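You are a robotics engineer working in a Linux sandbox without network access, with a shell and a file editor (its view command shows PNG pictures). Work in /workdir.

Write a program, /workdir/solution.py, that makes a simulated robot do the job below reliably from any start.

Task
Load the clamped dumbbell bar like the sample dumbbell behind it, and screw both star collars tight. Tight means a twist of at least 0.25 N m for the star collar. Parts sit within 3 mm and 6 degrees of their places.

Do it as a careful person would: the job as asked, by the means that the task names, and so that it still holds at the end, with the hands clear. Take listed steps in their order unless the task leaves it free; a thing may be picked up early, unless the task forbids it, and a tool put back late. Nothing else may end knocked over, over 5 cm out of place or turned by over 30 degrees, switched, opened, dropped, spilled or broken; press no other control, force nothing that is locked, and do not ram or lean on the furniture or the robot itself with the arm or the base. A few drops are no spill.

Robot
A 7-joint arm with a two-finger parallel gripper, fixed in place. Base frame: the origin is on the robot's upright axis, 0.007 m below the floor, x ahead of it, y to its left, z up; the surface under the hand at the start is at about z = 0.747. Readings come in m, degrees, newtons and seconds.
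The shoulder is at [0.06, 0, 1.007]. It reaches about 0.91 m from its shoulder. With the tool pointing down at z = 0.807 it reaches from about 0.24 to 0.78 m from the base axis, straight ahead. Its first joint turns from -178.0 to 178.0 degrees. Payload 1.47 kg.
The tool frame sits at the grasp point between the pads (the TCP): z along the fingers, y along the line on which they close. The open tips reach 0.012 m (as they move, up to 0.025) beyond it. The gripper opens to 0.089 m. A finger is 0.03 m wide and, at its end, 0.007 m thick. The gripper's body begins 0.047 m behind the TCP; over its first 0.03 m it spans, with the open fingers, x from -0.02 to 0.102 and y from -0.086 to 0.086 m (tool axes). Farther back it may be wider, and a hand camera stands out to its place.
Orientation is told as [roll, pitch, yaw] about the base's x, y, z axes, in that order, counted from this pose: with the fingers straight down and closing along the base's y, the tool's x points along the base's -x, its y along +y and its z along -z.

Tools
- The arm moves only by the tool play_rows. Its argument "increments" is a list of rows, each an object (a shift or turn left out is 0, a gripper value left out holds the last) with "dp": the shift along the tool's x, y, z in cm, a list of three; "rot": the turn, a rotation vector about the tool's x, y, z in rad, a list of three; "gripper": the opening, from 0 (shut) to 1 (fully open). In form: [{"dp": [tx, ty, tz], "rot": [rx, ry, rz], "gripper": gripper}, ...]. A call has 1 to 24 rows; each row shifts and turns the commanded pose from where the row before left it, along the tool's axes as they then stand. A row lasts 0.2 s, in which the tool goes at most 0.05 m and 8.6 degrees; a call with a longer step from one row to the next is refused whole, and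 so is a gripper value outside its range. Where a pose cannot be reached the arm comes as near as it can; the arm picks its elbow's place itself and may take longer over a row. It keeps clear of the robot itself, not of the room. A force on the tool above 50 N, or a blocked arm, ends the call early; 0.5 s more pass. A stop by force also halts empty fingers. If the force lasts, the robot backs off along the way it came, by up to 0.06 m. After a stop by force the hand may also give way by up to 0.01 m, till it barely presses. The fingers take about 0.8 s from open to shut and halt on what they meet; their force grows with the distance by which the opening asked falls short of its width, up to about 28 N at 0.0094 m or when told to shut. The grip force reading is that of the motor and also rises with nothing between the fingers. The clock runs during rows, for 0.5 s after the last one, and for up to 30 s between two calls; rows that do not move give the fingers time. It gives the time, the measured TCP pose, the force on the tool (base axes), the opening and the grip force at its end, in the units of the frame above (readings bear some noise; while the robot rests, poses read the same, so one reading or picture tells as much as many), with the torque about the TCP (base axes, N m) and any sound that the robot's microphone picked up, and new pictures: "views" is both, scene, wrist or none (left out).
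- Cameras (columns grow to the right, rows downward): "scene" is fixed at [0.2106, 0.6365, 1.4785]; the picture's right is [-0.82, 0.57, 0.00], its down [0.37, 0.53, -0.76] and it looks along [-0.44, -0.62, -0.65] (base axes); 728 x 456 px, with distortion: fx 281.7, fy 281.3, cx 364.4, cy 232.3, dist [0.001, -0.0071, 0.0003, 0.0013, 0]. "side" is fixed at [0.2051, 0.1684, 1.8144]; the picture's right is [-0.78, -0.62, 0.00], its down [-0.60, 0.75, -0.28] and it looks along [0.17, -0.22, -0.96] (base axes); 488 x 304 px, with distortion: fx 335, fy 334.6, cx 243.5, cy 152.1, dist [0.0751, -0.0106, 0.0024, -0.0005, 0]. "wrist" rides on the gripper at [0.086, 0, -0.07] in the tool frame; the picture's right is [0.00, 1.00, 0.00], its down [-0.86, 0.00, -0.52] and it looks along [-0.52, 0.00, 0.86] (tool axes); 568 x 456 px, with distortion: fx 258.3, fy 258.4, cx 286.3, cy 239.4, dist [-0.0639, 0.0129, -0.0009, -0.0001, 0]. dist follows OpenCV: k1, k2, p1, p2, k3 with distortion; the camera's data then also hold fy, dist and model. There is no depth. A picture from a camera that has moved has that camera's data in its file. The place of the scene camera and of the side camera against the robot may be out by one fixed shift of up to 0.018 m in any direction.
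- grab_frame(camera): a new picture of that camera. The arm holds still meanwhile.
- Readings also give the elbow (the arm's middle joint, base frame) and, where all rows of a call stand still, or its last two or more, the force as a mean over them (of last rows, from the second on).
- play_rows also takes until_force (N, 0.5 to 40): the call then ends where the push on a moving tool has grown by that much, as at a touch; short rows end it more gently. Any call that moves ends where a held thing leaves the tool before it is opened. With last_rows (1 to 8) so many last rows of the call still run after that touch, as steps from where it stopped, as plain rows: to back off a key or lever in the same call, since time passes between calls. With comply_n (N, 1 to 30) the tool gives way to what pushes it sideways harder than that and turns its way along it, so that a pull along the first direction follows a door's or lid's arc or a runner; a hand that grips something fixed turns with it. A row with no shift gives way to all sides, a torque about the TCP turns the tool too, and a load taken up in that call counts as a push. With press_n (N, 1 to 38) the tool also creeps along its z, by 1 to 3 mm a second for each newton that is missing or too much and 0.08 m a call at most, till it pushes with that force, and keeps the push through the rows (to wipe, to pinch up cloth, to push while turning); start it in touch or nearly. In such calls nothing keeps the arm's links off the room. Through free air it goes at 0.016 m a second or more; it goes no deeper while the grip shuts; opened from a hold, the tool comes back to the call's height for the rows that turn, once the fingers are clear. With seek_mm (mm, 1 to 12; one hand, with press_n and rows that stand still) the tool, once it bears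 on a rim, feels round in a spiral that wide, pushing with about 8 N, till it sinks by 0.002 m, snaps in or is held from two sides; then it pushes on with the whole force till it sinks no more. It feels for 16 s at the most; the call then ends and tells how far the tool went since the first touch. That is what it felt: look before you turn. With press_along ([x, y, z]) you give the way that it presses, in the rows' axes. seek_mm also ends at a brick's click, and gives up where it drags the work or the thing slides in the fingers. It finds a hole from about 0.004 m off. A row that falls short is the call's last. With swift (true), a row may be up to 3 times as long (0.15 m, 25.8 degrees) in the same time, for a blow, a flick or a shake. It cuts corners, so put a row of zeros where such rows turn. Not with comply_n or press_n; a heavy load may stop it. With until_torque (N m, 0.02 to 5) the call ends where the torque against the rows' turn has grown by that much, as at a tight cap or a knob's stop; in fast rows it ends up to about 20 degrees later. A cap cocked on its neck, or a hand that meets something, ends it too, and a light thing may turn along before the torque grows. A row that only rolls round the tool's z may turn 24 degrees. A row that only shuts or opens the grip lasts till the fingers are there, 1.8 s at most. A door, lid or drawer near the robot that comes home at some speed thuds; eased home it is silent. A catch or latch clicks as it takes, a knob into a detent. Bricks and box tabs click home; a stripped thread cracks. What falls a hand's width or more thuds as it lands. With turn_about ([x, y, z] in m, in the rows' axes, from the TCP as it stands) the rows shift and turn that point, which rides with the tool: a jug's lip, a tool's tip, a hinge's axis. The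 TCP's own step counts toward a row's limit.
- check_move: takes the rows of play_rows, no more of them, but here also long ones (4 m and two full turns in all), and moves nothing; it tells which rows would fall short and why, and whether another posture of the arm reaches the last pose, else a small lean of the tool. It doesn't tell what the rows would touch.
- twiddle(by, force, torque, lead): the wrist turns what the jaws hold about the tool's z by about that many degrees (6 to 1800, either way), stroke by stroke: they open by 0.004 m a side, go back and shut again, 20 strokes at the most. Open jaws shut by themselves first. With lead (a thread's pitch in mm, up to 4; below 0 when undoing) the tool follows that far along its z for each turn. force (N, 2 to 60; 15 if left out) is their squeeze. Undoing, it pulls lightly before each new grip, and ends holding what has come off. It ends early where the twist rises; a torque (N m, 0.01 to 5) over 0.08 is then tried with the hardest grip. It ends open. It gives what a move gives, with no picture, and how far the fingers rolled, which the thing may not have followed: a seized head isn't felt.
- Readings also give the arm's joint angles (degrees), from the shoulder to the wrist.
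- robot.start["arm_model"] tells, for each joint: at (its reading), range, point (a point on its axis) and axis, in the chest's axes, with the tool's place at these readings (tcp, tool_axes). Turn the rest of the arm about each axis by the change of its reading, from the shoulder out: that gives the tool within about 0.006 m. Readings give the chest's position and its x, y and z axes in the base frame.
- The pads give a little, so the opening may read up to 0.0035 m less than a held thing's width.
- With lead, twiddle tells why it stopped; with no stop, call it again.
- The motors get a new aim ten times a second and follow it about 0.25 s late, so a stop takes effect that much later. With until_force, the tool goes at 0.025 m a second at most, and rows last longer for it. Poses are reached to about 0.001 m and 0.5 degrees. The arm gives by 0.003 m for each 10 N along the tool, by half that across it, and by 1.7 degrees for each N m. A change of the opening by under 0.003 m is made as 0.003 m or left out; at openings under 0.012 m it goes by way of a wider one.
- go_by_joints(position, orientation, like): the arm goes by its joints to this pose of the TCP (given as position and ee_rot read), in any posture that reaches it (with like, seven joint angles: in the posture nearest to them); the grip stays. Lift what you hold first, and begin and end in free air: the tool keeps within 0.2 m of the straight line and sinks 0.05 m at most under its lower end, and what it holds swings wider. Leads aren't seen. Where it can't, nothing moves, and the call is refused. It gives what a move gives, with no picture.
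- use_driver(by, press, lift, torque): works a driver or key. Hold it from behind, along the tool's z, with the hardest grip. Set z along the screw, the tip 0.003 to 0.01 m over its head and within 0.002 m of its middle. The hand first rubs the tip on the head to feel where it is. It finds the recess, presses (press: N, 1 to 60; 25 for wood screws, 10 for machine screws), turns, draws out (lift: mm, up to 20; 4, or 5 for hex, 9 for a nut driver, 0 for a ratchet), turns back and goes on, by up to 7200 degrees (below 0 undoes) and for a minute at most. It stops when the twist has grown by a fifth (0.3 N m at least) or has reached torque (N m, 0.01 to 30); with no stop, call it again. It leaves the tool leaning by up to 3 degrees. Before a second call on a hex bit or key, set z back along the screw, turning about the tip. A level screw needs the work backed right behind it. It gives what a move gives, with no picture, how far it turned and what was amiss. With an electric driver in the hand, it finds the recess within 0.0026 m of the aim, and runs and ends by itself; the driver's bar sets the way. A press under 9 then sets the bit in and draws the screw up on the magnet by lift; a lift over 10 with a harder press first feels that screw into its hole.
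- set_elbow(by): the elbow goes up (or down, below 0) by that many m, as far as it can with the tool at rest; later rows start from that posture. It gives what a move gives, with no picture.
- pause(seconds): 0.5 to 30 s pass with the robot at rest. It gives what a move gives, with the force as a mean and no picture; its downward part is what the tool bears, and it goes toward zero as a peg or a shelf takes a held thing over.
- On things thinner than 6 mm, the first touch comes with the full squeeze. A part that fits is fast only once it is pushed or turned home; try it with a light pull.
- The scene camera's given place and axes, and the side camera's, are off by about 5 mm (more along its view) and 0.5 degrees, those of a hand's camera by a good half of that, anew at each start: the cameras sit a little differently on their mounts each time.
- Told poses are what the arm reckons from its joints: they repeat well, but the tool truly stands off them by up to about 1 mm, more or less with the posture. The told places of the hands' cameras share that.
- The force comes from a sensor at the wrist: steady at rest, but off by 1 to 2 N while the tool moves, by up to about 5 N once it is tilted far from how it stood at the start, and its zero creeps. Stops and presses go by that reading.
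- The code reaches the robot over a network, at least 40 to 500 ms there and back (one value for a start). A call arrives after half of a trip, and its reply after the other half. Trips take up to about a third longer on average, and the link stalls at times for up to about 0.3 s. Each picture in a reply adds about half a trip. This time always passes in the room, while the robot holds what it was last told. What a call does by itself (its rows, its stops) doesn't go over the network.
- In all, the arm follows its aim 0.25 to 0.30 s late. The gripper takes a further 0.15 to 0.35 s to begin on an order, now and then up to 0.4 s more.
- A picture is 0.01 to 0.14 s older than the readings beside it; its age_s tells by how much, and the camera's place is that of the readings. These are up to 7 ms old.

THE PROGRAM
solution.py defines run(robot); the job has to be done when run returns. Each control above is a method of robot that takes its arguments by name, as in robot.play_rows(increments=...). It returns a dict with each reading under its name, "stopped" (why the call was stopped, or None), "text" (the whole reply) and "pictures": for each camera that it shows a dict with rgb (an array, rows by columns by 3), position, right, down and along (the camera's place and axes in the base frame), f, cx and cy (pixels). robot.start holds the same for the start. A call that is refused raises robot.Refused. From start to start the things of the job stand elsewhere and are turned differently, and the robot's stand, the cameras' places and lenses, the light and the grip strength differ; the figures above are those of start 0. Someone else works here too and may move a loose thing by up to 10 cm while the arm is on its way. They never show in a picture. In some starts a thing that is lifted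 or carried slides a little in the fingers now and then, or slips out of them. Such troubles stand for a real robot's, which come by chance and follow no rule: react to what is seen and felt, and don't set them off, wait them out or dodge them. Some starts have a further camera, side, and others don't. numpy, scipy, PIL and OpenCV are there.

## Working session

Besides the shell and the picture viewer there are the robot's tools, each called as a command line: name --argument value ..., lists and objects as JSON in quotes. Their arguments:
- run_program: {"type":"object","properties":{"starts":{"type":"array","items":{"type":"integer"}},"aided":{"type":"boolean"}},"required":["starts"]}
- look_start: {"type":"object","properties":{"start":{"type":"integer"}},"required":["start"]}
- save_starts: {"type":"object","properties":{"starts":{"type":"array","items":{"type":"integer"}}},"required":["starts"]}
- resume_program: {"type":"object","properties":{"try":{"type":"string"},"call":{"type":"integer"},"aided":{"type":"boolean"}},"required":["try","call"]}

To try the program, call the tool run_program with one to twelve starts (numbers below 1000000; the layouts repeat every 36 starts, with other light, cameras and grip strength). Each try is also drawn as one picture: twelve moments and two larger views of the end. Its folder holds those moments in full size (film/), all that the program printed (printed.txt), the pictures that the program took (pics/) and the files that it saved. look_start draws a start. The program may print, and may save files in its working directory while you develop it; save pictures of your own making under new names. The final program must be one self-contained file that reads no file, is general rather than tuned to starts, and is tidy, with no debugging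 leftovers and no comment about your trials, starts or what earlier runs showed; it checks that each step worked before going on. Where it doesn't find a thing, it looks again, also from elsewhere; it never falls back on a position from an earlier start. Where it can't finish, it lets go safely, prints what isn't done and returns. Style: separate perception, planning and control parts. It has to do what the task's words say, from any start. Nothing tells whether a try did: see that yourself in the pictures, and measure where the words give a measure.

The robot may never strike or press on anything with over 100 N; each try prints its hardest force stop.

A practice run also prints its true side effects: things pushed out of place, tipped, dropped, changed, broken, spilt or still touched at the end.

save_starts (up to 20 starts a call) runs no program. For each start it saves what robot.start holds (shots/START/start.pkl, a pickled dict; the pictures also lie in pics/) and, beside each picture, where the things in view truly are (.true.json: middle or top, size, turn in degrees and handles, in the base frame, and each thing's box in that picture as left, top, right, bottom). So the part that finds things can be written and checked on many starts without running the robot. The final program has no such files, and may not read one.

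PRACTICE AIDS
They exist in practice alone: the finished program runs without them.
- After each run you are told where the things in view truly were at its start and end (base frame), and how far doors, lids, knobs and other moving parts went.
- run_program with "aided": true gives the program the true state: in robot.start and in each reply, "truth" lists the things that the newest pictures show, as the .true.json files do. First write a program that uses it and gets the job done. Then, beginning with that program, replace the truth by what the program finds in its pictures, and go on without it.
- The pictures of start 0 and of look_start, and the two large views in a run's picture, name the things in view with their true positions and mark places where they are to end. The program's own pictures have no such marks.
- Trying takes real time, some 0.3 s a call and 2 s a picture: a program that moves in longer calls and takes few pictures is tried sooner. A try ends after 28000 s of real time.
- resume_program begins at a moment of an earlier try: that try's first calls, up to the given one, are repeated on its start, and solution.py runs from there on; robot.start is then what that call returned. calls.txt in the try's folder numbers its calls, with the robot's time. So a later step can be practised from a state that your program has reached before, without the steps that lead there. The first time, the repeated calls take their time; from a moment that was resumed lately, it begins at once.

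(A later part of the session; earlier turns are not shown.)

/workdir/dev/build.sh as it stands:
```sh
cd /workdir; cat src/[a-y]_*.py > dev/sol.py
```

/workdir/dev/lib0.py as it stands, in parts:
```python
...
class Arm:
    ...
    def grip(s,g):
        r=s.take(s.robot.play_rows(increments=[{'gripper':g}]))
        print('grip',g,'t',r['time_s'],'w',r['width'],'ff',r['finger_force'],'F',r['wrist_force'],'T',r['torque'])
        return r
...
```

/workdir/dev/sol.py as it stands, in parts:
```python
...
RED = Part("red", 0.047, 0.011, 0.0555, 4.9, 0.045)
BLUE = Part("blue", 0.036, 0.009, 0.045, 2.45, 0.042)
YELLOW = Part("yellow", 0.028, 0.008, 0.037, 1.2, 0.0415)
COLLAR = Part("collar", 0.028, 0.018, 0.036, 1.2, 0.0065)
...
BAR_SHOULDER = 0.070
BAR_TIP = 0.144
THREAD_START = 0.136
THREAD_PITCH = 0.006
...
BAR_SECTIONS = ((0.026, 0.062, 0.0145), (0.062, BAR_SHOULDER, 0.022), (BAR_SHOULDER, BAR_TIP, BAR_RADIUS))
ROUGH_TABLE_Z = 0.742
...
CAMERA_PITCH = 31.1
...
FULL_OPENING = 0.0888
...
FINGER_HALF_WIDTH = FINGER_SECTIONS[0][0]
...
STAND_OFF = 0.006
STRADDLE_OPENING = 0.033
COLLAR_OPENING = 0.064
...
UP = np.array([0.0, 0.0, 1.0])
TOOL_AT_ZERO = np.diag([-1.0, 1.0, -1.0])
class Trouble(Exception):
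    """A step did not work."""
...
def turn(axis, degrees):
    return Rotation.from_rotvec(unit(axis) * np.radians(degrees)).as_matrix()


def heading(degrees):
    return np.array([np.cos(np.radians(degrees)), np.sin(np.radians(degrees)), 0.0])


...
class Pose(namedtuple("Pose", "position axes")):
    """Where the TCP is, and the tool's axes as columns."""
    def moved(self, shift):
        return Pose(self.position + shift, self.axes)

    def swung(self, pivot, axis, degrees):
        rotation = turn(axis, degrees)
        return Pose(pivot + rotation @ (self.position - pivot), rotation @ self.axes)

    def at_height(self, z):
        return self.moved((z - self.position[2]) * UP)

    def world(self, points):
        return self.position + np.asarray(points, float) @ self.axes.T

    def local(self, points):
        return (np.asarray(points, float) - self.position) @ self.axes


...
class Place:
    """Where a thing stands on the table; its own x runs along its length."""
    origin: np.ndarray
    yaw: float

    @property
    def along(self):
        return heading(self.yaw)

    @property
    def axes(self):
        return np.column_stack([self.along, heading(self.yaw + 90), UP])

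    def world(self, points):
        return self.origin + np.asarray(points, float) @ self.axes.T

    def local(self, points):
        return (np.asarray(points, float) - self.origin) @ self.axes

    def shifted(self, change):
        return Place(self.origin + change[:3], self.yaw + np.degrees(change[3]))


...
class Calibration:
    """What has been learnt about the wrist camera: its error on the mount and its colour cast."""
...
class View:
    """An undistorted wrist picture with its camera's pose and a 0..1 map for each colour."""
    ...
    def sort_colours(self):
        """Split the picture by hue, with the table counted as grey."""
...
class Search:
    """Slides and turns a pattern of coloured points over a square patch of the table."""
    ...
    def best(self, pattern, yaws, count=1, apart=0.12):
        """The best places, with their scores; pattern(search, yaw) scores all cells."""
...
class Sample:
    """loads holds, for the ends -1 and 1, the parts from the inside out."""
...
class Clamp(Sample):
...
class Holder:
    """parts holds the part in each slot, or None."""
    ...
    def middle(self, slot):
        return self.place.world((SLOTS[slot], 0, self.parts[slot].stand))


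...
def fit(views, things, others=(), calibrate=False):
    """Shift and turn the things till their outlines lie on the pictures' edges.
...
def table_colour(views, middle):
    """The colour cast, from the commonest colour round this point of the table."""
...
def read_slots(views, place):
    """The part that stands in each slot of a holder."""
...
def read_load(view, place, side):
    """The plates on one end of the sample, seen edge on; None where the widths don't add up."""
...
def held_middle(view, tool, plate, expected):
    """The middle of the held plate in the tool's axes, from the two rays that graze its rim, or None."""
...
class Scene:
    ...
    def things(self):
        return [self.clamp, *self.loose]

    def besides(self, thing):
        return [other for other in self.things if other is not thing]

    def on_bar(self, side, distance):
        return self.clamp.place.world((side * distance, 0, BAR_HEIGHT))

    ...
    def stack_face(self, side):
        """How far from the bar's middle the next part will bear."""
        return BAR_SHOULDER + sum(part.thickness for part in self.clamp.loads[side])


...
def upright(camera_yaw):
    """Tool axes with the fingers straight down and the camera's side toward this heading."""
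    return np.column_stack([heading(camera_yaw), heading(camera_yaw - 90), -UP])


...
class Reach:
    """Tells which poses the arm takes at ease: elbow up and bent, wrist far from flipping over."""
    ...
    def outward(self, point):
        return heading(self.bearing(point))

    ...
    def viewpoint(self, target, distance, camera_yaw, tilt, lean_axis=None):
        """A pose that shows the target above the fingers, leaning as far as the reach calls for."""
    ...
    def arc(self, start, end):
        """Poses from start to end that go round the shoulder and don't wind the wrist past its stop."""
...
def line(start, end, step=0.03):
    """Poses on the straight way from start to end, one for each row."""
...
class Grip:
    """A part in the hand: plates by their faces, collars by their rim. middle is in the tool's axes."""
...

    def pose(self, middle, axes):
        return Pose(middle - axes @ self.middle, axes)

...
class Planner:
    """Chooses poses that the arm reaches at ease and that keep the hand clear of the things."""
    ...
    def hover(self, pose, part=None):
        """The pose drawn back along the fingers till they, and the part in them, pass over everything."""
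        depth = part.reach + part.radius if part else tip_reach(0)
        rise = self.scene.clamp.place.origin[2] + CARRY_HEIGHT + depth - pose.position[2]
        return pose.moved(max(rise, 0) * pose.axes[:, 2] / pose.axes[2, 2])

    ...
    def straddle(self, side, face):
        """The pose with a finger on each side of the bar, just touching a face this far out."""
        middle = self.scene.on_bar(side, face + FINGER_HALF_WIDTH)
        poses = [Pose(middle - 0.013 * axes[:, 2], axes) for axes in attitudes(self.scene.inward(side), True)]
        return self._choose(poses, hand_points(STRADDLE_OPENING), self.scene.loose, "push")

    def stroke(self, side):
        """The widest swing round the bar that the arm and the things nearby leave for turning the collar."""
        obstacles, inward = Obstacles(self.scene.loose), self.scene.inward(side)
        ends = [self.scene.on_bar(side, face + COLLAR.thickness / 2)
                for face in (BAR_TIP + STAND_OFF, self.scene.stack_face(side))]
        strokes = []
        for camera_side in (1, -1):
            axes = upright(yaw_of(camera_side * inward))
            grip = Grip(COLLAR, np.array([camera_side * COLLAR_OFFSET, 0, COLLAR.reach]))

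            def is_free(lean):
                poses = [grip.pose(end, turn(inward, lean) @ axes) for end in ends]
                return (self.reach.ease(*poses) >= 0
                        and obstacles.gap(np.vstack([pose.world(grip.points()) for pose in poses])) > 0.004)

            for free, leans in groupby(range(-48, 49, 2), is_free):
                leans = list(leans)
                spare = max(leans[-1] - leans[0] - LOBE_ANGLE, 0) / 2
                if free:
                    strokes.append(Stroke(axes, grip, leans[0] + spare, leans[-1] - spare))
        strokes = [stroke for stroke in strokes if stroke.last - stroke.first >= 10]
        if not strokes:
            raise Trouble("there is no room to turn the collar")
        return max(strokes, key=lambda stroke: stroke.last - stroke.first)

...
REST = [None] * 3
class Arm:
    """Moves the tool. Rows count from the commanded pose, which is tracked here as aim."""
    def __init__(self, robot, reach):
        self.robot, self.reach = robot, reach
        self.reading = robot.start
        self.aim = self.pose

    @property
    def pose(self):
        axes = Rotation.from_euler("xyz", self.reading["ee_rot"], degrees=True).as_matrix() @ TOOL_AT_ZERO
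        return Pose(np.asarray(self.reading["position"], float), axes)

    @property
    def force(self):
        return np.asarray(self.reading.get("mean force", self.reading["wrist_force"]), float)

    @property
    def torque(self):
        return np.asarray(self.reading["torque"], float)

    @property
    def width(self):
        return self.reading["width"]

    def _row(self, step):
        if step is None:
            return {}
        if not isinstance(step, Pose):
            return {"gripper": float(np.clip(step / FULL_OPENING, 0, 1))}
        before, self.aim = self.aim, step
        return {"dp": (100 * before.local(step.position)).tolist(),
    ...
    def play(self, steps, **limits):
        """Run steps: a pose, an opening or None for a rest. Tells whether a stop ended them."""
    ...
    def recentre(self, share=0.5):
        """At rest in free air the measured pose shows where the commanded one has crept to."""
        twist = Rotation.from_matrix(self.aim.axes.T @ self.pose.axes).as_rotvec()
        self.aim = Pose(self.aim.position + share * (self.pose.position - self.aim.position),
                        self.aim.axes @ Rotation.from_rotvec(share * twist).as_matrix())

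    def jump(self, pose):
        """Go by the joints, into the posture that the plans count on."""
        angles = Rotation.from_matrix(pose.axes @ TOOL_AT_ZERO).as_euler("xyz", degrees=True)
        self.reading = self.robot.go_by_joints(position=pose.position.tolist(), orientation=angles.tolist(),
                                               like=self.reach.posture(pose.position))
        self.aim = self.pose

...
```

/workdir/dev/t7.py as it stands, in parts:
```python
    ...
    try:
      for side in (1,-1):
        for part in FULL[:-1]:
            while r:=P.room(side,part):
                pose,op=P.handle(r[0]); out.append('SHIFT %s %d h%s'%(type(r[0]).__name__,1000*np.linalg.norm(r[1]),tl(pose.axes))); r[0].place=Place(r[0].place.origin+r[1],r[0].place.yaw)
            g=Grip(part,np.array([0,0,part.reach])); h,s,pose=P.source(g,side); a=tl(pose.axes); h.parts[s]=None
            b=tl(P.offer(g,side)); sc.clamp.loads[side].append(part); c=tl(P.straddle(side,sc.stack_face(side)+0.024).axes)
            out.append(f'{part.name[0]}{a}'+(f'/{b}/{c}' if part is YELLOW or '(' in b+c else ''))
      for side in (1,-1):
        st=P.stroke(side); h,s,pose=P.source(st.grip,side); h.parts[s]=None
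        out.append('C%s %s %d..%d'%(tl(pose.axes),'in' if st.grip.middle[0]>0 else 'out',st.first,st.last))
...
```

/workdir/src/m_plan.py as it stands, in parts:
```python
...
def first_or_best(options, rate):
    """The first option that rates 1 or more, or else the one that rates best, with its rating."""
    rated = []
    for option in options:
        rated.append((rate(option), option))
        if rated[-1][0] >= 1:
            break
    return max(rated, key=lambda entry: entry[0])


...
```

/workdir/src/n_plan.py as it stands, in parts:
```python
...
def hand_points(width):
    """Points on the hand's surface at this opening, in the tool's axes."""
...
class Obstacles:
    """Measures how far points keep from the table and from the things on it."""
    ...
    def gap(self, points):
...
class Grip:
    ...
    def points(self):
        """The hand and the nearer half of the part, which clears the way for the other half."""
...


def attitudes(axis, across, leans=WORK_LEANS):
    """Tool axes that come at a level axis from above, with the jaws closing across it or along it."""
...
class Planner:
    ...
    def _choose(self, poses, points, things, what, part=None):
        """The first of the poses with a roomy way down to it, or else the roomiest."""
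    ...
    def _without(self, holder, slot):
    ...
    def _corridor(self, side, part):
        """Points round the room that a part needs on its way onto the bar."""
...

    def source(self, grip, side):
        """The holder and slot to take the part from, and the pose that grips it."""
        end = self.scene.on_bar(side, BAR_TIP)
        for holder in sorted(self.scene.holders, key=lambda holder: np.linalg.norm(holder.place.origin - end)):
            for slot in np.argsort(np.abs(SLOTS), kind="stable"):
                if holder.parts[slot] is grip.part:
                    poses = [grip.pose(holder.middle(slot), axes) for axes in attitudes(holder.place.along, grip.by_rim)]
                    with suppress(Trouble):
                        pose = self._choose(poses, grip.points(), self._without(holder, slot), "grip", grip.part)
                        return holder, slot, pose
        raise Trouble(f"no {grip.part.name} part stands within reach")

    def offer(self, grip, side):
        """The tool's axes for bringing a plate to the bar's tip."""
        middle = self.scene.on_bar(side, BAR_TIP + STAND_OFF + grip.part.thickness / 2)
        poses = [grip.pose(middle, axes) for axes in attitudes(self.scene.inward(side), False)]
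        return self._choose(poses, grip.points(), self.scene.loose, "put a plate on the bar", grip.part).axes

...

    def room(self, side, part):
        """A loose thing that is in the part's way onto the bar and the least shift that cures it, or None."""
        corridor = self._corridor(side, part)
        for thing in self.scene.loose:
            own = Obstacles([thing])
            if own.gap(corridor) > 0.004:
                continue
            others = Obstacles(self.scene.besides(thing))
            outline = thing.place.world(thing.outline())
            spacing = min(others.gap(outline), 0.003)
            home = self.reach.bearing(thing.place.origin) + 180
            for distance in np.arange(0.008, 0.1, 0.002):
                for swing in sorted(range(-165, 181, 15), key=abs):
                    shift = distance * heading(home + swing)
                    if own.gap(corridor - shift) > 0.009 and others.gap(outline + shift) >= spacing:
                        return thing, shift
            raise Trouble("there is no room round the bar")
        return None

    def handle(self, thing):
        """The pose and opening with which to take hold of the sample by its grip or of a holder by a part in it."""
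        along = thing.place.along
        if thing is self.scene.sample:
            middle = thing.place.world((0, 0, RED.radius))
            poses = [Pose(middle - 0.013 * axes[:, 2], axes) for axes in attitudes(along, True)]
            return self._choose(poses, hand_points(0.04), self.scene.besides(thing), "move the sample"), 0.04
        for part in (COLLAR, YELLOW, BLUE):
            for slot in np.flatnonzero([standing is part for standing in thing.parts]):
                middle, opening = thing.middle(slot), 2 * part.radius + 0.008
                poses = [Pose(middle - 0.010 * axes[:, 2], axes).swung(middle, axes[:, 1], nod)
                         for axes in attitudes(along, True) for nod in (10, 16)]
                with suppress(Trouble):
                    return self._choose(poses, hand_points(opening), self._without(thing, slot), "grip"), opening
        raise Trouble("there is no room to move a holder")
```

```bash
cd /workdir && python - <<'E'
s=open('src/n_plan.py').read()
a=s.index('    def source(self'); b=s.index('    def offer(')
s=s[:a]+'''    def _stock(self):
        return [(holder, slot) for holder in self.scene.holders for slot, part in enumerate(holder.parts) if part]

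    def _distance(self, side, holder, slot):
        return np.linalg.norm(holder.middle(slot) - self.scene.on_bar(side, (BAR_SHOULDER + BAR_TIP) / 2))

    def sides(self):
        """The bar's ends, the roomier first: loading it takes away the parts that crowd the other."""
        return sorted((-1, 1), key=lambda side: -min(self._distance(side, *source) for source in self._stock()))

    def source(self, grip):
        """The holder and slot of the part of this kind that is nearest to the bar, and the pose that grips it."""
        for holder, slot in sorted(self._stock(), key=lambda at: min(self._distance(side, *at) for side in (-1, 1))):
            if holder.parts[slot] is grip.part:
                poses = [grip.pose(holder.middle(slot), axes) for axes in attitudes(holder.place.along, grip.by_rim)]
                with suppress(Trouble):
                    pose = self._choose(poses, grip.points(), self._without(holder, slot), "grip", grip.part)
                    return holder, slot, pose
        raise Trouble(f"no {grip.part.name} part stands within reach")

'''+s[b:]
a=s.index('    def room(self')
s=s[:a]+'''    def room(self, side, part):
        """A loose thing that is in the part's way onto the bar and the least shift that cures it, or None."""
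        corridor = self._corridor(side, part)
        for thing in self.scene.loose:
            own = Obstacles([thing])
            if own.gap(corridor) > 0.003:
                continue
            others = Obstacles(self.scene.besides(thing))
            outline = thing.place.world(thing.outline())
            spacing = min(others.gap(outline), 0.003)
            rolls = thing is self.scene.sample
            ways = sorted((heading(thing.place.yaw + swing) for swing in ((-90, 90) if rolls else range(0, 360, 15))),
                          key=self.reach.outward(thing.place.origin).dot)
            for distance, way in product(np.arange(0.006, 0.1, 0.002), ways):
                shift = distance * way
                if own.gap(corridor - shift) > (0.005 if rolls else 0.008) and others.gap(outline + shift) >= spacing:
                    return thing, shift
            raise Trouble("there is no room round the bar")
        return None

    def handle(self, thing):
        """The pose and opening with which to take hold of the sample by its grip or of a holder by a part in it."""
        def astride(middle, nods):
            return [Pose(middle - 0.010 * axes[:, 2], axes).swung(middle, axes[:, 1], nod)
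                    for axes in attitudes(thing.place.along, True) for nod in nods]

        if thing is self.scene.sample:
            poses = astride(thing.place.world((0, 0, RED.radius)), (0, 12, 24))
            return self._choose(poses, hand_points(0.046), self.scene.things, "move the sample"), 0.046
        for part in (COLLAR, YELLOW, BLUE):
            for slot in np.flatnonzero([standing is part for standing in thing.parts]):
                poses, opening = astride(thing.middle(slot), (10, 16)), 2 * part.radius + 0.008
                with suppress(Trouble):
                    return self._choose(poses, hand_points(opening), self._without(thing, slot), "grip"), opening
        raise Trouble("there is no room to move a holder")
'''
open('src/n_plan.py','w').write(s)
s=open('dev/t7.py').read()
s=s.replace("      for side in (1,-1):\n        for part","      for side in P.sides():\n        out.append('|')\n        for part").replace("      for side in (1,-1):\n        st=","        st=").replace("P.source(g,side)","P.source(g)").replace("P.source(st.grip,side)","P.source(st.grip)")
s=s.replace("h.parts[s]=None\n        out.append('C","h.parts[s]=None; sc.clamp.loads[side]+=[COLLAR,COLLAR]\n        out.append('C")
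open('dev/t7.py','w').write(s)
E
sh dev/build.sh; (python dev/t7.py "range(0,18)" > tmp/o1 &  python dev/t7.py "range(18,36)" > tmp/o2; wait); cat tmp/o1 tmp/o2 | sed 's/ r0//g; s/ b0//g; s/ y0\/0\/0//g'
```

```text
0 | b36(0.4) C0 in -43..17 | C0 in -17..43 2s
1 | C0 in -20..26 | b6 C0 in -39..21 2s
2 | b36(0.4) b30(0.4) C0 in -24..30 | C0 in -24..30 3s
3 | b36(0.4) C0(1.0) in -28..10 | r6 y0/12/12 C0 out 4..44 3s
4 | y18(0.4)/0/0 C0 out -16..40 | C0 in -22..32 3s
5 | C0 in -26..20 | C0 in -18..28 2s
6 | SHIFT Sample 18 h17(0.0) r6 y0/6/0 C0 in -30..6 | r24 b18 y0/6/6 C6(0.6) in -2..32 3s
7 | C0 in -24..26 | C0 in -20..32 2s
8 | b12(0.4) C0 in -38..22 | C0 in -18..14 2s
9 | b12(0.4) C0 in -16..32 | C0 in -24..24 2s
10 | SHIFT Holder 10 h10 b12 C0 in -26..16 | y0/6/6 C0 out -2..42 3s
11 | C0 in -36..24 | C0 in -23..37 2s
12 | b6 b6 C6(0.6) in -22..30 | SHIFT Sample 8 h12 C0 in -24..24 3s
13 | b24(0.4) C0 in -22..30 | C0 in -24..28 2s
14 | b12(0.4) C0 in -24..26 | C0 in -18..30 2s
15 | b36(0.4) C0 in -40..20 | C0 in -18..42 2s
16 | C0 in -18..32 | C0 in -24..26 2s
17 | SHIFT Holder 20 h10 b6 b6(0.4) C12(0.1) in -14..30 | SHIFT Holder 24 h10 b18(0.7) C0 in -26..20 3s
18 | C0 in -32..26 | C0 in -22..36 2s
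19 | C0 in -20..40 | C0 out -23..37 2s
20 | b12(0.8) b6 C0 in -19..41 | C0 in -34..26 2s
21 | b18(0.4) C0 in -10..30 | C0 in -28..12 2s
22 | C0 in -24..20 | r12 C0 out -8..40 2s
23 | y12(0.4)/0/0 C0 in -20..40 | C0 in -36..24 2s
24 | C0 out -14..40 | C0 in -22..30 2s
25 | C0 out -14..42 | C0 in -22..32 2s
26 | C0 in -22..28 | C0 in -26..24 2s
27 | C0 in -14..28 | C0 in -30..12 2s
28 | b12(0.4) C0 in -26..16 | r12 b6 y0/12/6 C0 out 4..44 3s
29 | b6 C0 in -26..24 | C0 in -24..26 2s
30 | b18(0.5) C6(0.3) out -14..38 | r6 C0 in -24..26 3s
31 | b12(0.4) C6(0.6) in -21..39 | C0 out -23..37 3s
32 | C6(0.3) in -24..24 | C0 in -18..30 2s
33 | C0 in -20..28 | C0 in -26..24 2s
34 | b36(0.4) C0 in -24..26 | C0 in -20..28 2s
35 | C0 in -22..36 | C0 in -28..28 2s
```

```bash
cd /workdir && cp src/n_plan.py tmp/n_plan_v1.py && python - <<'E'
s=open('src/n_plan.py').read()
s=s.replace('''    def source(self, grip):
        """The holder and slot of the part of this kind that is nearest to the bar, and the pose that grips it."""
        for holder, slot in sorted(self._stock(), key=lambda at: min(self._distance(side, *at) for side in (-1, 1))):
''','''    def source(self, grip, side):
        """The holder and slot to take a part for this end from, and the pose that grips it."""
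        for holder, slot in sorted(self._stock(), key=lambda source: self._distance(-side, *source)):
''')
open('src/n_plan.py','w').write(s)
s=open('src/m_plan.py').read()
s=s.replace("return max(rated, key=lambda entry: entry[0])","return max(rated, key=lambda entry: np.floor(5 * entry[0]))")
open('src/m_plan.py','w').write(s)
s=open('dev/t7.py').read()
s=s.replace("P.source(g)","P.source(g,side)").replace("P.source(st.grip)","P.source(st.grip,side)")
open('dev/t7.py','w').write(s)
E
sh dev/build.sh; (python dev/t7.py "range(0,18)" > tmp/o1 &  python dev/t7.py "range(18,36)" > tmp/o2; wait); cat tmp/o1 tmp/o2 | sed 's/ r0//g; s/ b0//g; s/ y0\/0\/0//g'
```

```text
0 | C0 in -43..17 | C0 in -17..43 2s
1 | C0 in -20..26 | b6 C0 in -39..21 2s
2 | C0 in -24..30 | C0 in -24..30 2s
3 | r6 C0 in -28..10 | y0/12/12 C0 out 4..44 3s
4 | C0 out -16..40 | C0 in -22..32 2s
5 | C0 in -26..20 | C0 in -18..28 2s
6 | SHIFT Sample 18 h17(0.0) r6 r24 b18 y0/6/0 C6(0.6) in -30..6 | y0/6/6 C0 in -2..32 3s
7 | C0 in -24..26 | C0 in -20..32 2s
8 | C0 in -38..22 | C0 in -18..14 2s
9 | C0 in -16..32 | C0 in -24..24 2s
10 | SHIFT Holder 10 h10 C0 in -20..16 | b12 y0/6/6 C0 out -2..42 2s
11 | y12(0.4)/0/0 C0 in -36..24 | C0 in -23..37 2s
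12 | b6 C0 in -22..22 | SHIFT Sample 8 h12 b6 C0 in -24..24 2s
13 | C0 in -22..30 | C0 in -24..28 2s
14 | C0 in -24..26 | C0 in -18..30 2s
15 | C0 in -40..20 | C0 in -18..42 2s
16 | C0 in -18..8 | C0 in -24..26 2s
17 | SHIFT Holder 20 h10 b6 C0 in -14..30 | SHIFT Holder 24 h16 b18(0.7) C0 in -26..20 3s
18 | C0 in -32..26 | C0 in -22..36 2s
19 |(0.4) C0 in -20..40 | C0 out -23..37 2s
20 | b12(0.8) C0 in -19..41 | b6 C12(0.1) in -34..26 3s
21 | y12(0.4)/0/0 C0 in -10..30 | C0 in -28..12 2s
22 | r12 C0 in -24..20 | C0 out -8..40 2s
23 | C0 in -20..40 | C0 in -36..24 2s
24 | y12(0.4)/0/0 C0 in -14..28 | C0 in -22..30 2s
25 | C0 out -14..42 | C0 in -22..32 2s
26 | C0 in -22..22 | C0 in -26..24 2s
27 | y12(0.4)/0/0 C0 in -14..28 | C0 in -30..12 2s
28 | r12 b6 C0 in -26..16 | y0/12/6 C0 out 4..44 2s
29 | C0 in -26..24 | b6 C0 in -24..26 2s
30 | b18(0.5) C0 out -14..38 | r6 C0 in -24..26 2s
31 | C0 in -21..39 | b6 C6(0.6) out -23..37 2s
32 | C6(0.3) in -24..24 | C0 in -18..30 2s
33 | C0 in -20..28 | C0 in -26..24 2s
34 | C0 in -24..26 | C0 in -20..28 2s
35 | C0 in -22..36 | C0 in -28..28 2s
```

```bash
cd /workdir && cat > src/q_scout.py <<'E'


class Scout:
    """Takes the wrist camera round and works out where the things stand."""
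    SWEEP = (25, -25, 70, -70, 115, -115)
    # Distance, turn from the bearing, and tilt.
    CLAMP_VIEWS = ((0.28, 80, 35), (0.25, 80, 0), (0.24, 0, 15), (0.25, -80, 0), (0.28, -80, 35))
    WIDE_VIEWS = ((0.4, -70, 30), (0.42, 0, 30), (0.4, 70, 30))
    YAWS = np.arange(0, 180, 3)

    def __init__(self, robot, arm, reach):
        self.robot, self.arm, self.reach = robot, arm, reach
        self.calibration = Calibration()

    def view(self):
        return View(self.robot.grab_frame(camera="wrist")["pictures"]["wrist"], self.arm.width, self.calibration)

    def _view_of(self, target, distance, camera_yaw, tilt, lean_axis=None):
        self.arm.travel(self.reach.viewpoint(target, distance, camera_yaw, tilt, lean_axis))
        return self.view()

    def _views_round(self, target, stations):
        bearing = self.reach.bearing(target)
        return [self._view_of(target, distance, bearing + swing, tilt) for distance, swing, tilt in stations]

    def _view_across(self, place, point, distance, tilt):
        """A picture in which the thing's length runs from left to right."""
        target = place.world(point)
        yaw = place.yaw + 90 * np.sign(place.axes[:, 1] @ self.reach.outward(target))
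        return self._view_of(target, distance, yaw, tilt, heading(yaw - 90))

    def _overview(self, bearing):
        """A picture of the table toward this bearing, and the best match of the clamp in it."""
        axes = turn(heading(bearing - 90), 33) @ upright(bearing)
        self.arm.jump(Pose(self.reach.shoulder + 0.46 * heading(bearing), axes).at_height(ROUGH_TABLE_Z + 0.44))
        view = self.view()
        middle = self.arm.aim.moved(0.08 * heading(bearing)).at_height(ROUGH_TABLE_Z).position
        (score, place), = Search([view], middle, 0.3, 0.005).best(clamp_pattern, self.YAWS[::2])
        print("overview", bearing, round(score, 2), place)  #dbg
        return view, score, place

    def _find_clamp(self):
        for bearing in self.SWEEP:
            view, score, place = self._overview(bearing)
            if score > 0.3 and abs(self.reach.bearing(place.origin) - bearing) > 5:
                view, score, place = self._overview(self.reach.bearing(place.origin))
            if score < 0.33:
                continue
            self.calibration.table_colour = table_colour([view], place.origin)
            self.calibration.mount = np.zeros(6)
            view.sort_colours()
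            views = [view, *self._views_round(place.origin + 0.06 * UP, self.CLAMP_VIEWS)]
            (_, place), = Search(views, place.origin, 0.03, 0.003).best(clamp_pattern, self.YAWS)
            clamp = Clamp(place)
            if fit(views, [clamp], calibrate=True)[0] > GOOD_FIT:
                return clamp, views
        raise Trouble("the clamp with the bar is not to be seen")

    def _find_holders(self, search, clamp):
        holders, views = [], []
        for score, place in search.best(holder_pattern, self.YAWS, 4):
            if len(holders) == 2 or score < 0.3:
                break
            view = self._view_across(place, (0, 0, 0.02), 0.29, 15)
            holder = Holder(place)
            for _ in range(2):
                holder.parts = read_slots([view], holder.place)
                share, = fit([view], [holder], [clamp])
            print("holder", round(score, 2), share, holder.place, [p and p.name for p in holder.parts])  #dbg
            if share > GOOD_FIT:
                holders.append(holder)
                views.append(view)
        return holders, views

    def _read_sample(self, place):
        """Both ends' loads; an end is looked at again till two readings agree."""
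        sample, readings, views = Sample(place), {-1: [], 1: []}, []
        for distance, side in product((0.27, 0.24, 0.31), (-1, 1)):
            views.append(self._view_across(sample.place, (side * 0.095, 0, RED.radius), distance, CAMERA_PITCH))
            load = read_load(views[-1], sample.place, side)
            print("load", side, load and [p.name for p in load])  #dbg
            if load:
                readings[side].append(load)
                sample.loads[side] = max(readings[side], key=(readings[-1] + readings[1]).count) + [COLLAR]
                fit(views, [sample])
            if all((readings[-1] + readings[1]).count(load[:-1]) > 1 for load in sample.loads.values()):
                return sample, views
        raise Trouble("the sample's plates can't be made out")

    def survey(self):
        self.arm.play([FULL_OPENING])
        clamp, views = self._find_clamp()
        search = Search(views, clamp.place.origin, 0.4, 0.004)
        (_, place), = search.best(sample_pattern, self.YAWS)
        sample, sample_views = self._read_sample(place)
        holders, holder_views = self._find_holders(search, clamp)
        scene = Scene(clamp, sample, holders)
        shares = fit(views + sample_views + holder_views, scene.things, calibrate=True)
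        print("survey", shares, clamp.place, sample.place, [h.place for h in holders], self.calibration)  #dbg
        if len(holders) < 2 or min(shares) < GOOD_FIT:
            raise Trouble("the holders and the sample can't be made out")
        return scene

    def survey_again(self, scene):
        """Find the loose things anew."""
        self.arm.play([FULL_OPENING])
        views = self._views_round(scene.clamp.place.origin, self.WIDE_VIEWS)
        search = Search(views, scene.clamp.place.origin, 0.45, 0.004)
        (_, scene.sample.place), = search.best(sample_pattern, self.YAWS - 90 + scene.sample.place.yaw)
        fit(views, [scene.sample], [scene.clamp])
        scene.holders, _ = self._find_holders(search, scene.clamp)

    def confirm(self, scene, thing):
        """Refine the thing's place from where the hand is."""
        before = thing.place  #dbg
        share, = fit([self.view()], [thing], scene.besides(thing))
        print("  confirm %.2f" % share, np.round(1000 * before.local(thing.place.origin), 1), round(thing.place.yaw - before.yaw, 1))  #dbg
        if share < GOOD_FIT:
            raise Trouble("a thing is no longer where it was")
E
cat > src/r_job.py <<'E'


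class Job:
    """The steps of the job. Each begins and ends with the empty hand over the things."""
    TRIES = 4

    def __init__(self, robot):
        self.reach = Reach(robot.start)
        self.arm = Arm(robot, self.reach)
        self.scout = Scout(robot, self.arm, self.reach)
        self.scene = self.planner = None
        self.taken = None

    def run(self):
        self.scene = self.attempt("finding the things", self.scout.survey)
        self.planner = Planner(self.reach, self.scene)
        sides = self.planner.sides()
        for side in sides:
            for plate in self.scene.sample.loads[side][:-1]:
                self.attempt(f"putting on a {plate.name} plate", self.put_on_plate, side, plate)
                self.attempt(f"pushing a {plate.name} plate home", self.push_home, side)
            self.attempt("putting on a collar", self.put_on_collar, side)
        for side in reversed(sides):
            self.attempt("tightening a collar", self.tighten, side)

    def attempt(self, name, step, *arguments):
        for tries_left in reversed(range(self.TRIES)):
            print("== t=%.0f call %d" % (self.arm.reading["time_s"], self.arm.robot.calls), name, arguments[:1])  #dbg
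            self.arm.robot.checkpoint(self)  #dbg
            try:
                return step(*arguments)
            except Trouble as trouble:
                print(f"Trouble in {name}: {trouble}.")
                self.withdraw()
                if tries_left and self.scene:
                    self.scout.survey_again(self.scene)
        raise Trouble(name)

    def withdraw(self):
        """Get the hand clear, and put back what it holds."""
        if self.taken and self.arm.width > 0.003:
            pose, grip = self.taken
            self.arm.move(self.planner.hover(self.arm.aim, grip.part))
            self.arm.travel(self.planner.hover(pose, grip.part))
            self.arm.feel(pose, 5)
        self.taken = None
        if self.scene:
            self.let_go(self.arm.width + 0.006)

    def let_go(self, opening):
        self.arm.play([opening])
        self.taken = None
        self.arm.move(self.planner.hover(self.arm.aim))

    def come_over(self, pose, opening):
        self.arm.travel(self.planner.hover(pose), opening)

    def come_down(self, pose):
        if self.arm.feel(pose, 6):
            raise Trouble("the hand met something on its way down")

    def along_bar(self, side, point):
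        return side * self.scene.clamp.place.local(point)[0]

    def make_room(self, side, part):
        """Slide a holder, or roll the sample, just out of the part's way."""
        while found := self.planner.room(side, part):
            thing, shift = found
            pose, opening = self.planner.handle(thing)
            print("  room", type(thing).__name__, shift)  #dbg
            self.come_over(pose, opening)
            self.scout.confirm(self.scene, thing)
            pose, opening = self.planner.handle(thing)
            self.come_down(pose)
            self.arm.play([2 * BAR_SECTIONS[0][2] + 0.003 if thing is self.scene.sample else 0.0])
            resists = self.arm.feel(pose.moved(shift), 25, 0.001)
            self.arm.play(REST)
            self.let_go(opening)
            if resists:
                raise Trouble("a thing in the way does not move")
            thing.place = Place(thing.place.origin + shift, thing.place.yaw)
            self.scout.confirm(self.scene, thing)

    def take(self, grip, side):
        self.make_room(side, grip.part)
        holder, slot, pose = self.planner.source(grip, side)
        self.come_over(pose, grip.opening)
        before = holder.place
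        self.scout.confirm(self.scene, holder)
        pose = grip.pose(holder.middle(slot), turn(UP, holder.place.yaw - before.yaw) @ pose.axes)
        self.arm.move(self.planner.hover(pose))
        unloaded = self.arm.force
        self.come_down(pose)
        self.arm.play([None, 0.0])
        if abs(self.arm.width - grip.width) > grip.tolerance:
            raise Trouble(f"the fingers closed to {1000 * self.arm.width:.0f} mm")
        holder.parts[slot], self.taken = None, (pose, grip)
        self.arm.play(line(pose, pose.moved(-0.03 * pose.axes[:, 2]), 0.006))
        self.arm.move(self.planner.hover(pose, grip.part))
        weight = (unloaded - self.arm.force)[2]
        print("  took w=%.1f weight %.1f" % (1000 * self.arm.width, weight))  #dbg
        if abs(weight - grip.part.weight) > 1.0:
            raise Trouble(f"the hand bears {weight:.1f} N")

    def slip_on(self, side, grip, axes, face, force):
        """Bring the held part onto the bar till its inner face is this far out, or it meets this force."""
        half = grip.part.thickness / 2

        def pose_at(distance):
            return grip.pose(self.scene.on_bar(side, distance + half), axes)

        self.arm.travel(self.planner.hover(pose_at(BAR_TIP + STAND_OFF), grip.part))
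        self.come_down(pose_at(BAR_TIP + STAND_OFF))
        self.arm.play(REST)
        self.arm.recentre(1)
        if not grip.by_rim:
            seen = held_middle(self.scout.view(), self.arm.pose, grip.part, grip.middle)
            print("  held", None if seen is None else np.round(1000 * (seen - grip.middle), 1))  #dbg
            if seen is not None and np.linalg.norm(seen - grip.middle) > 0.002:
                grip.middle = seen
        for grip.middle in grip.guesses():
            self.arm.play(line(self.arm.aim, pose_at(BAR_TIP + 0.004)) + [None])
            self.arm.feel(pose_at(face), force, 0.003)
            reached = self.along_bar(side, self.arm.pose.world(grip.middle)) - half
            print("  reached %.1f of %.1f" % (1000 * reached, 1000 * face), np.round(self.arm.force @ self.scene.clamp.place.axes, 1))  #dbg
            if reached < BAR_TIP - 0.005:
                return reached
            self.arm.play(line(self.arm.aim, pose_at(BAR_TIP + 0.004)) + [None])
        raise Trouble("the part does not go onto the bar")

    def put_on_plate(self, side, plate):
        grip = Grip(plate, np.array([0, 0, plate.reach]))
        self.take(grip, side)
        self.slip_on(side, grip, self.planner.offer(grip, side), self.scene.stack_face(side) + FINGER_ROOM, 10)
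        self.let_go(plate.thickness + 0.006)
        self.scene.clamp.loads[side].append(plate)

    def touch_stack(self, side, start, force):
        """Push along the bar from this far out. Tells how far short of its place the outer face stands."""
        pose = self.planner.straddle(side, start)
        self.come_over(pose, STRADDLE_OPENING)
        self.come_down(pose)
        inward = self.scene.inward(side)
        self.arm.play([None])
        self.arm.feel(pose.moved((start - self.scene.stack_face(side) + 0.012) * inward), force, 0.003)
        short = self.along_bar(side, self.arm.pose.position) - FINGER_HALF_WIDTH - self.scene.stack_face(side)
        print("  short %.1f" % (1000 * short), np.round(self.arm.force @ self.scene.clamp.place.axes, 1))  #dbg
        self.arm.play(line(self.arm.aim, self.arm.aim.moved(-STAND_OFF * inward)) + [None])
        self.arm.move(self.planner.hover(self.arm.aim))
        return short

    def push_home(self, side):
        short = self.touch_stack(side, self.scene.stack_face(side) + FINGER_ROOM + STAND_OFF + 0.002, 10)
        if abs(short) > 0.003:
            raise Trouble(f"the stack ends {1000 * short:.0f} mm off its place")

    def _collar_pose(self, side, stroke, face, lean):
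        middle = self.scene.on_bar(side, face + COLLAR.thickness / 2)
        return stroke.grip.pose(middle, turn(self.scene.inward(side), lean) @ stroke.axes)

    def _screwing(self, side, degrees, pace):
        """Poses that go on from the present one round the bar and along its thread."""
        inward, axis_point = self.scene.inward(side), self.scene.on_bar(side, 0)
        count = max(int(np.ceil(degrees / pace)), 1)
        return [self.arm.aim.swung(axis_point, inward, angle).moved(THREAD_PITCH * angle / 360 * inward)
                for angle in np.linspace(0, degrees, count + 1)[1:]]

    def put_on_collar(self, side):
        stroke, inward = self.planner.stroke(side), self.scene.inward(side)
        self.take(stroke.grip, side)
        face = self.slip_on(side, stroke.grip, turn(inward, stroke.first) @ stroke.axes, THREAD_START - 0.006, 5)
        self.arm.play([self.arm.aim.moved(0.001 * inward)])
        self.arm.play(self._screwing(side, stroke.last - stroke.first, 4) + REST, until_torque=0.3)
        pushing = self.arm.force @ inward
        self.arm.play([self.arm.aim.moved(-0.003 * inward)] + REST)
        print("  collar face %.1f push %.1f pull %.1f" % (1000 * face, pushing, self.arm.force @ inward))  #dbg
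        if self.arm.force @ inward < 1.5:
            self.arm.move(self.arm.aim.moved(-0.015 * inward))
            raise Trouble("the thread has not caught")
        self.arm.play([self.arm.aim.moved(0.002 * inward), None])
        self.let_go(COLLAR_OPENING)
        self.scene.clamp.loads[side].append(COLLAR)

    def tighten(self, side):
        stroke, inward = self.planner.stroke(side), self.scene.inward(side)
        seat, swing = self.scene.stack_face(side) - COLLAR.thickness, stroke.last - stroke.first
        face = seat + self.touch_stack(side, THREAD_START + COLLAR.thickness + STAND_OFF, 5)
        pose = self._collar_pose(side, stroke, face, np.clip(0, stroke.first, stroke.last))
        self.come_over(pose, COLLAR_OPENING)
        self.come_down(pose)
        lean = np.clip(0, stroke.first, stroke.last)
        for _ in range(int(2 * (face - seat + THREAD_PITCH) / THREAD_PITCH * 360 / swing)):
            back = np.linspace(lean, stroke.first, int(abs(lean - stroke.first) / 7.5) + 2)[1:]
            self.arm.play([self._collar_pose(side, stroke, face, angle) for angle in back] + REST)
            self.arm.recentre()
            free = self.arm.torque @ inward
            self.arm.play([0.0])
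            width = self.arm.width  #dbg
            if self.arm.width < 0.046:
                raise Trouble("the collar is not between the fingers")
            pace = 5 if face - seat > 0.003 else 1.25
            stopped = self.arm.play(self._screwing(side, swing, pace), until_torque=0.2)
            lean = np.degrees(Rotation.from_matrix(self.arm.aim.axes @ stroke.axes.T).as_rotvec() @ inward)
            face = max(face - THREAD_PITCH * (lean - stroke.first) / 360, seat)
            print("  stroke w=%.1f lean %.0f left %.1f twist %.2f" % (1000 * width, lean, 1000 * (face - seat), free - self.arm.torque @ inward), np.round(self.arm.force @ self.scene.clamp.place.axes, 1), stopped, self.arm.reading["joint angles"][2])  #dbg
            twist = 0
            for _ in range(12 * stopped):
                self.arm.play(self._screwing(side, 0.5, 0.5) + REST[:2])
                twist = free - self.arm.torque @ inward
                print("    twist %.2f w=%.1f" % (twist, 1000 * self.arm.width))  #dbg
                if twist > TIGHT:
                    break
            self.arm.play([COLLAR_OPENING])
            if twist > TIGHT:
                self.arm.move(self.planner.hover(self.arm.aim))
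                short = self.touch_stack(side, self.scene.stack_face(side) + face - seat + STAND_OFF, 5)
                if abs(short) > 0.003:
                    raise Trouble(f"the collar binds {1000 * short:.0f} mm off its place")
                return
        raise Trouble("the collar does not come tight")
E
cat > src/y_run.py <<'E'


def run(robot):
    robot = Spy(robot)  #dbg
    try:
        Job(robot).run()
        print("Both ends are loaded like the sample and both collars are tight.")
    except Trouble as step:
        print(f"Not done: the job stopped at {step}.")
E
cat > dev/spy.py <<'E'


import pickle
np.set_printoptions(suppress=True, linewidth=200, precision=4)
def state_of(job):
    sc = job.scene
    nm = lambda ps: [p and p.name for p in ps]
    pl = lambda t: (t.place.origin.tolist(), float(t.place.yaw))
    return dict(aim=(job.arm.aim.position.tolist(), job.arm.aim.axes.tolist()), mount=job.scout.calibration.mount.tolist(), colour=job.scout.calibration.table_colour.tolist(),
                scene=sc and dict(clamp=(pl(sc.clamp), {s: nm(l) for s, l in sc.clamp.loads.items()}), sample=(pl(sc.sample), {s: nm(l) for s, l in sc.sample.loads.items()}),
                                  holders=[(pl(h), nm(h.parts)) for h in sc.holders]))
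class Spy:
    def __init__(s, robot):
        s.robot, s.start, s.Refused, s.calls, s.last, s.truth = robot, robot.start, robot.Refused, 0, robot.start, {}
        s.log = open('log.pkl', 'wb'); s.put('start', {}, robot.start)
    def put(s, name, k, r):
        pickle.dump((s.calls, name, k, {a: b for a, b in r.items() if a != 'pictures'}), s.log); s.log.flush()
    def checkpoint(s, job):
        s.put('state', {}, state_of(job))
    def __getattr__(s, name):
        def call(**k):
            s.calls += 1
            r = getattr(s.robot, name)(**k); s.put(name, k, r)
            if name == 'grab_frame':
                d = dict(r['pictures'][k['camera']]); d['width'] = s.last['width']
                d['tool'] = (np.array(s.last['position']), Rotation.from_euler('xyz', s.last['ee_rot'], degrees=True).as_matrix() @ TOOL_AT_ZERO)
                pickle.dump(d, open('v%03d.pkl' % s.calls, 'wb'))
            else:
                s.last = r
                if r['stopped'] and not ('until_force' in k or 'until_torque' in k) or 'left' in str(r['stopped']) or any('sound' in x or 'heard' in x for x in r):
                    print('  !! call', s.calls, 't', r['time_s'], r['stopped'], {x: r[x] for x in r if 'sound' in x or 'heard' in x})
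            return r
        return call
E
python - <<'E'
s=open('src/a_head.py').read()
s=s.replace("STRADDLE_OPENING =","FINGER_ROOM = 0.018\nGOOD_FIT = 0.6\nTIGHT = 0.5\nSTRADDLE_OPENING =")
open('src/a_head.py','w').write(s)
s=open('src/n_plan.py').read()
s=s.replace('''    def pose(self, middle, axes):
''','''    @property
    def width(self):
        return 0.0525 if self.by_rim else self.part.thickness

    @property
    def tolerance(self):
        return 0.006 if self.by_rim else 0.003

    def guesses(self):
        """Where the part's middle may be, the likeliest first."""
        steps = product((0,) if self.by_rim else (0, -1, 1), (0, 1, -1, 2, 3))
        return [self.middle + 0.003 * np.array([x, 0, z]) for x, z in sorted(steps, key=np.linalg.norm)]

    def pose(self, middle, axes):
''')
s=s.replace('''for face in (BAR_TIP + STAND_OFF, self.scene.stack_face(side))]''','''for face in (BAR_TIP + STAND_OFF, self.scene.seat(side))]''')
open('src/n_plan.py','w').write(s)
s=open('src/c_fit.py').read()
s+='''
    def seat(self, side):
        """How far from the bar's middle the collar will bear."""
        return BAR_SHOULDER + sum(part.thickness for part in self.sample.loads[side][:-1])
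'''
open('src/c_fit.py','w').write(s)
s=open('src/p_arm.py').read()
a=s.index('        self.aim = self.pose\n\n    def travel')
s=s[:a]+'''        self.aim = self.pose
        self.play(REST)

    def _go(self, steps):
        if self.play(steps + REST):
            raise Trouble("the arm was stopped on its way: " + self.reading["stopped"])

    def move(self, pose):
        """Go straight."""
        self._go(line(self.aim, pose))

    def feel(self, pose, force, step=0.005):
        """Go straight and slowly. Tells whether the tool met this force on the way."""
        return self.play(line(self.aim, pose, step), until_force=force)

    def travel(self, pose, opening=None):
        """Go through free air, and keep the elbow up."""
        self._go([opening] + self.reach.arc(self.aim, pose))
        if abs(self.reading["joint angles"][2]) > 20:
            before = self.reading["joint angles"]  #dbg
            self.robot.set_elbow(by=0.1)
            self.play(REST)
            print("  elbow", before, self.reading["joint angles"], np.round(1000 * (self.pose.position - self.aim.position), 1))  #dbg
        self.recentre()
'''
open('src/p_arm.py','w').write(s)
E
cat > dev/build.sh <<'E'
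cd /workdir; cat src/[a-y]_*.py > dev/sol.py; cat dev/sol.py dev/spy.py > solution.py
E
sh dev/build.sh; python -c "import solution"; rm -rf __pycache__
```

```text
(no output)
```

run_program --starts '[23]' --aided true

```text
start 23: the program ran to its end; ended at 405 s after 175 calls; force stops 0; side effects: none; picture: runs/011_start23/film.png
truly, at the start (base frame, m): red weight plate middle [0.225, 0.42, 0.795], turned 43.0 degrees; red weight plate middle [0.135, 0.516, 0.795], turned 43.0 degrees; blue weight plate middle [0.285, 0.356, 0.785], turned 43.0 degrees; blue weight plate middle [0.165, 0.484, 0.785], turned 43.0 degrees; yellow weight plate middle [0.255, 0.388, 0.777], turned 43.0 degrees; red weight plate middle [0.398, 0.189, 0.795], turned 53.0 degrees; red weight plate middle [0.504, 0.11, 0.795], turned 53.0 degrees; blue weight plate middle [0.363, 0.215, 0.785], turned 53.0 degrees; blue weight plate middle [0.469, 0.136, 0.785], turned 53.0 degrees; yellow weight plate middle [0.54, 0.084, 0.777], turned 53.0 degrees; star collar middle [0.195, 0.452, 0.776], turned -46.0 degrees; star collar middle [0.434, 0.163, 0.776], turned -35.0 degrees; sample dumbbell middle [0.599, 0.35, 0.787], turned -54.0 degrees; slotted plate holder middle [0.21, 0.436, 0.753], turned -47.0 degrees; slotted plate holder middle [0.451, 0.149, 0.753], turned -37.0 degrees
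truly, at the end (base frame, m): red weight plate middle [0.486, 0.286, 0.834], turned -143.0 degrees; red weight plate middle [0.135, 0.516, 0.795], turned 43.0 degrees; blue weight plate middle [0.499, 0.269, 0.834], turned 37.0 degrees; blue weight plate middle [0.165, 0.484, 0.785], turned 43.0 degrees; yellow weight plate middle [0.509, 0.255, 0.834], turned 37.0 degrees; red weight plate middle [0.493, 0.277, 0.834], turned -143.0 degrees; red weight plate middle [0.504, 0.11, 0.795], turned 53.0 degrees; blue weight plate middle [0.504, 0.262, 0.834], turned 37.0 degrees; blue weight plate middle [0.469, 0.136, 0.785], turned 53.0 degrees; yellow weight plate middle [0.54, 0.084, 0.777], turned 53.0 degrees; star collar middle [0.528, 0.231, 0.835], turned -143.0 degrees; star collar middle [0.434, 0.163, 0.776], turned 143.0 degrees; sample dumbbell middle [0.599, 0.35, 0.787], turned -54.0 degrees; slotted plate holder middle [0.451, 0.149, 0.753], turned -37.0 degrees; sample sign middle [0.774, 0.454, 0.821], turned -55.0 degrees; slotted plate holder middle [0.21, 0.436, 0.753], turned -47.0 degrees
.2]
holder 0.73 0.9598853868194842 Place(origin=array([0.2106, 0.4362, 0.7404]), yaw=np.float64(133.25873045072058)) ['blue', 'yellow', 'red', 'collar', 'blue', 'red']
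survey [0.9701986754966887, 0.9310829817158931, 0.9675881792183031, 0.93409915356711] Place(origin=array([0.4402, 0.3457, 0.7404]), yaw=np.float64(127.55809998988617)) Place(origin=array([0.5993, 0.3503, 0.7404]), yaw=np.float64(125.96644816271113)) [Place(origin=array([0.4517, 0.1497, 0.7404]), yaw=np.float64(143.40532964458095)), Place(origin=array([0.2107, 0.4363, 0.7404]), yaw=np.float64(133.206786946181))] Calibration(mount=array([ 0.0022,  0.0016,  0.0029,  0.0007, -0.0015, -0.0022]), table_colour=array([1.0334, 1.0126, 0.9481], dtype=float32))
== t=65 call 39 putting on a red plate (-1,)
  confirm 0.96 [0.3 0.6 0. ] -0.0
  took w=10.8 weight 4.8
  held [ 1.6  0.  -0.5]
  reached 86.8 of 88.0 [-0.1  0.5 -4.5]
== t=113 call 56 pushing a red plate home (-1,)
  short -0.0 [-1.9  0.   0.3]
== t=130 call 62 putting on a red plate (-1,)
  confirm 0.97 [0.3 0.3 0. ] 0.0
  took w=10.8 weight 4.7
  held [ 2.1  0.  -1. ]
  reached 99.2 of 99.0 [-0.9 -2.  -3.6]
== t=174 call 79 pushing a red plate home (-1,)
  short -0.2 [-1.7 -0.1  0.4]
== t=190 call 85 putting on a blue plate (-1,)
  confirm 0.94 [ 0.2 -0.5  0. ] 0.0
  took w=8.7 weight 2.3
  held [ 1.6  0.  -2. ]
  reached 110.7 of 110.0 [-1.9 -2.3  2.1]
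== t=227 call 100 pushing a blue plate home (-1,)
  short -0.1 [-2.   0.2  0.2]
== t=243 call 106 putting on a blue plate (-1,)
  confirm 0.96 [-0.2 -0.4  0. ] -0.1
  took w=8.7 weight 2.2
  held [ 0.7  0.  -1.6]
  reached 118.4 of 119.0 [-0.4  0.1 -2.2]
== t=277 call 121 pushing a blue plate home (-1,)
  short -0.1 [-1.6 -0.1  0.2]
== t=294 call 127 putting on a yellow plate (-1,)
  elbow [39.4, -3.7, 23.8, 128.2, 1.3, 55.4, 19.1] [39.4, -3.7, 23.8, 128.3, 1.3, 55.4, 19.1] [-0.1  0.7 -1.4]
  confirm 0.95 [-0.1 -0.2  0. ] 0.0
  took w=8.0 weight 0.9
  held [ 1.8  0.  -3.1]
  reached 128.5 of 128.0 [-1.7 -2.4  2.5]
== t=331 call 144 pushing a yellow plate home (-1,)
  short -0.4 [-1.5  0.3  0.4]
== t=348 call 150 putting on a collar (-1,)
  elbow [48.7, 3.4, 25.8, 120.6, -1.5, 55.9, 121.6] [48.7, 3.4, 25.8, 120.6, -1.5, 55.9, 121.6] [-0.9 -2.3  1. ]
  confirm 0.84 [0.1 0.4 0. ] -0.1
  took w=49.9 weight 1.2
  reached 135.4 of 130.0 [ 2.7  0.3 -2.1]
  collar face 135.4 push -0.7 pull 3.2
Trouble in putting on a collar: a pose is out of reach.
Not done: the job stopped at a pose is out of reach.
```

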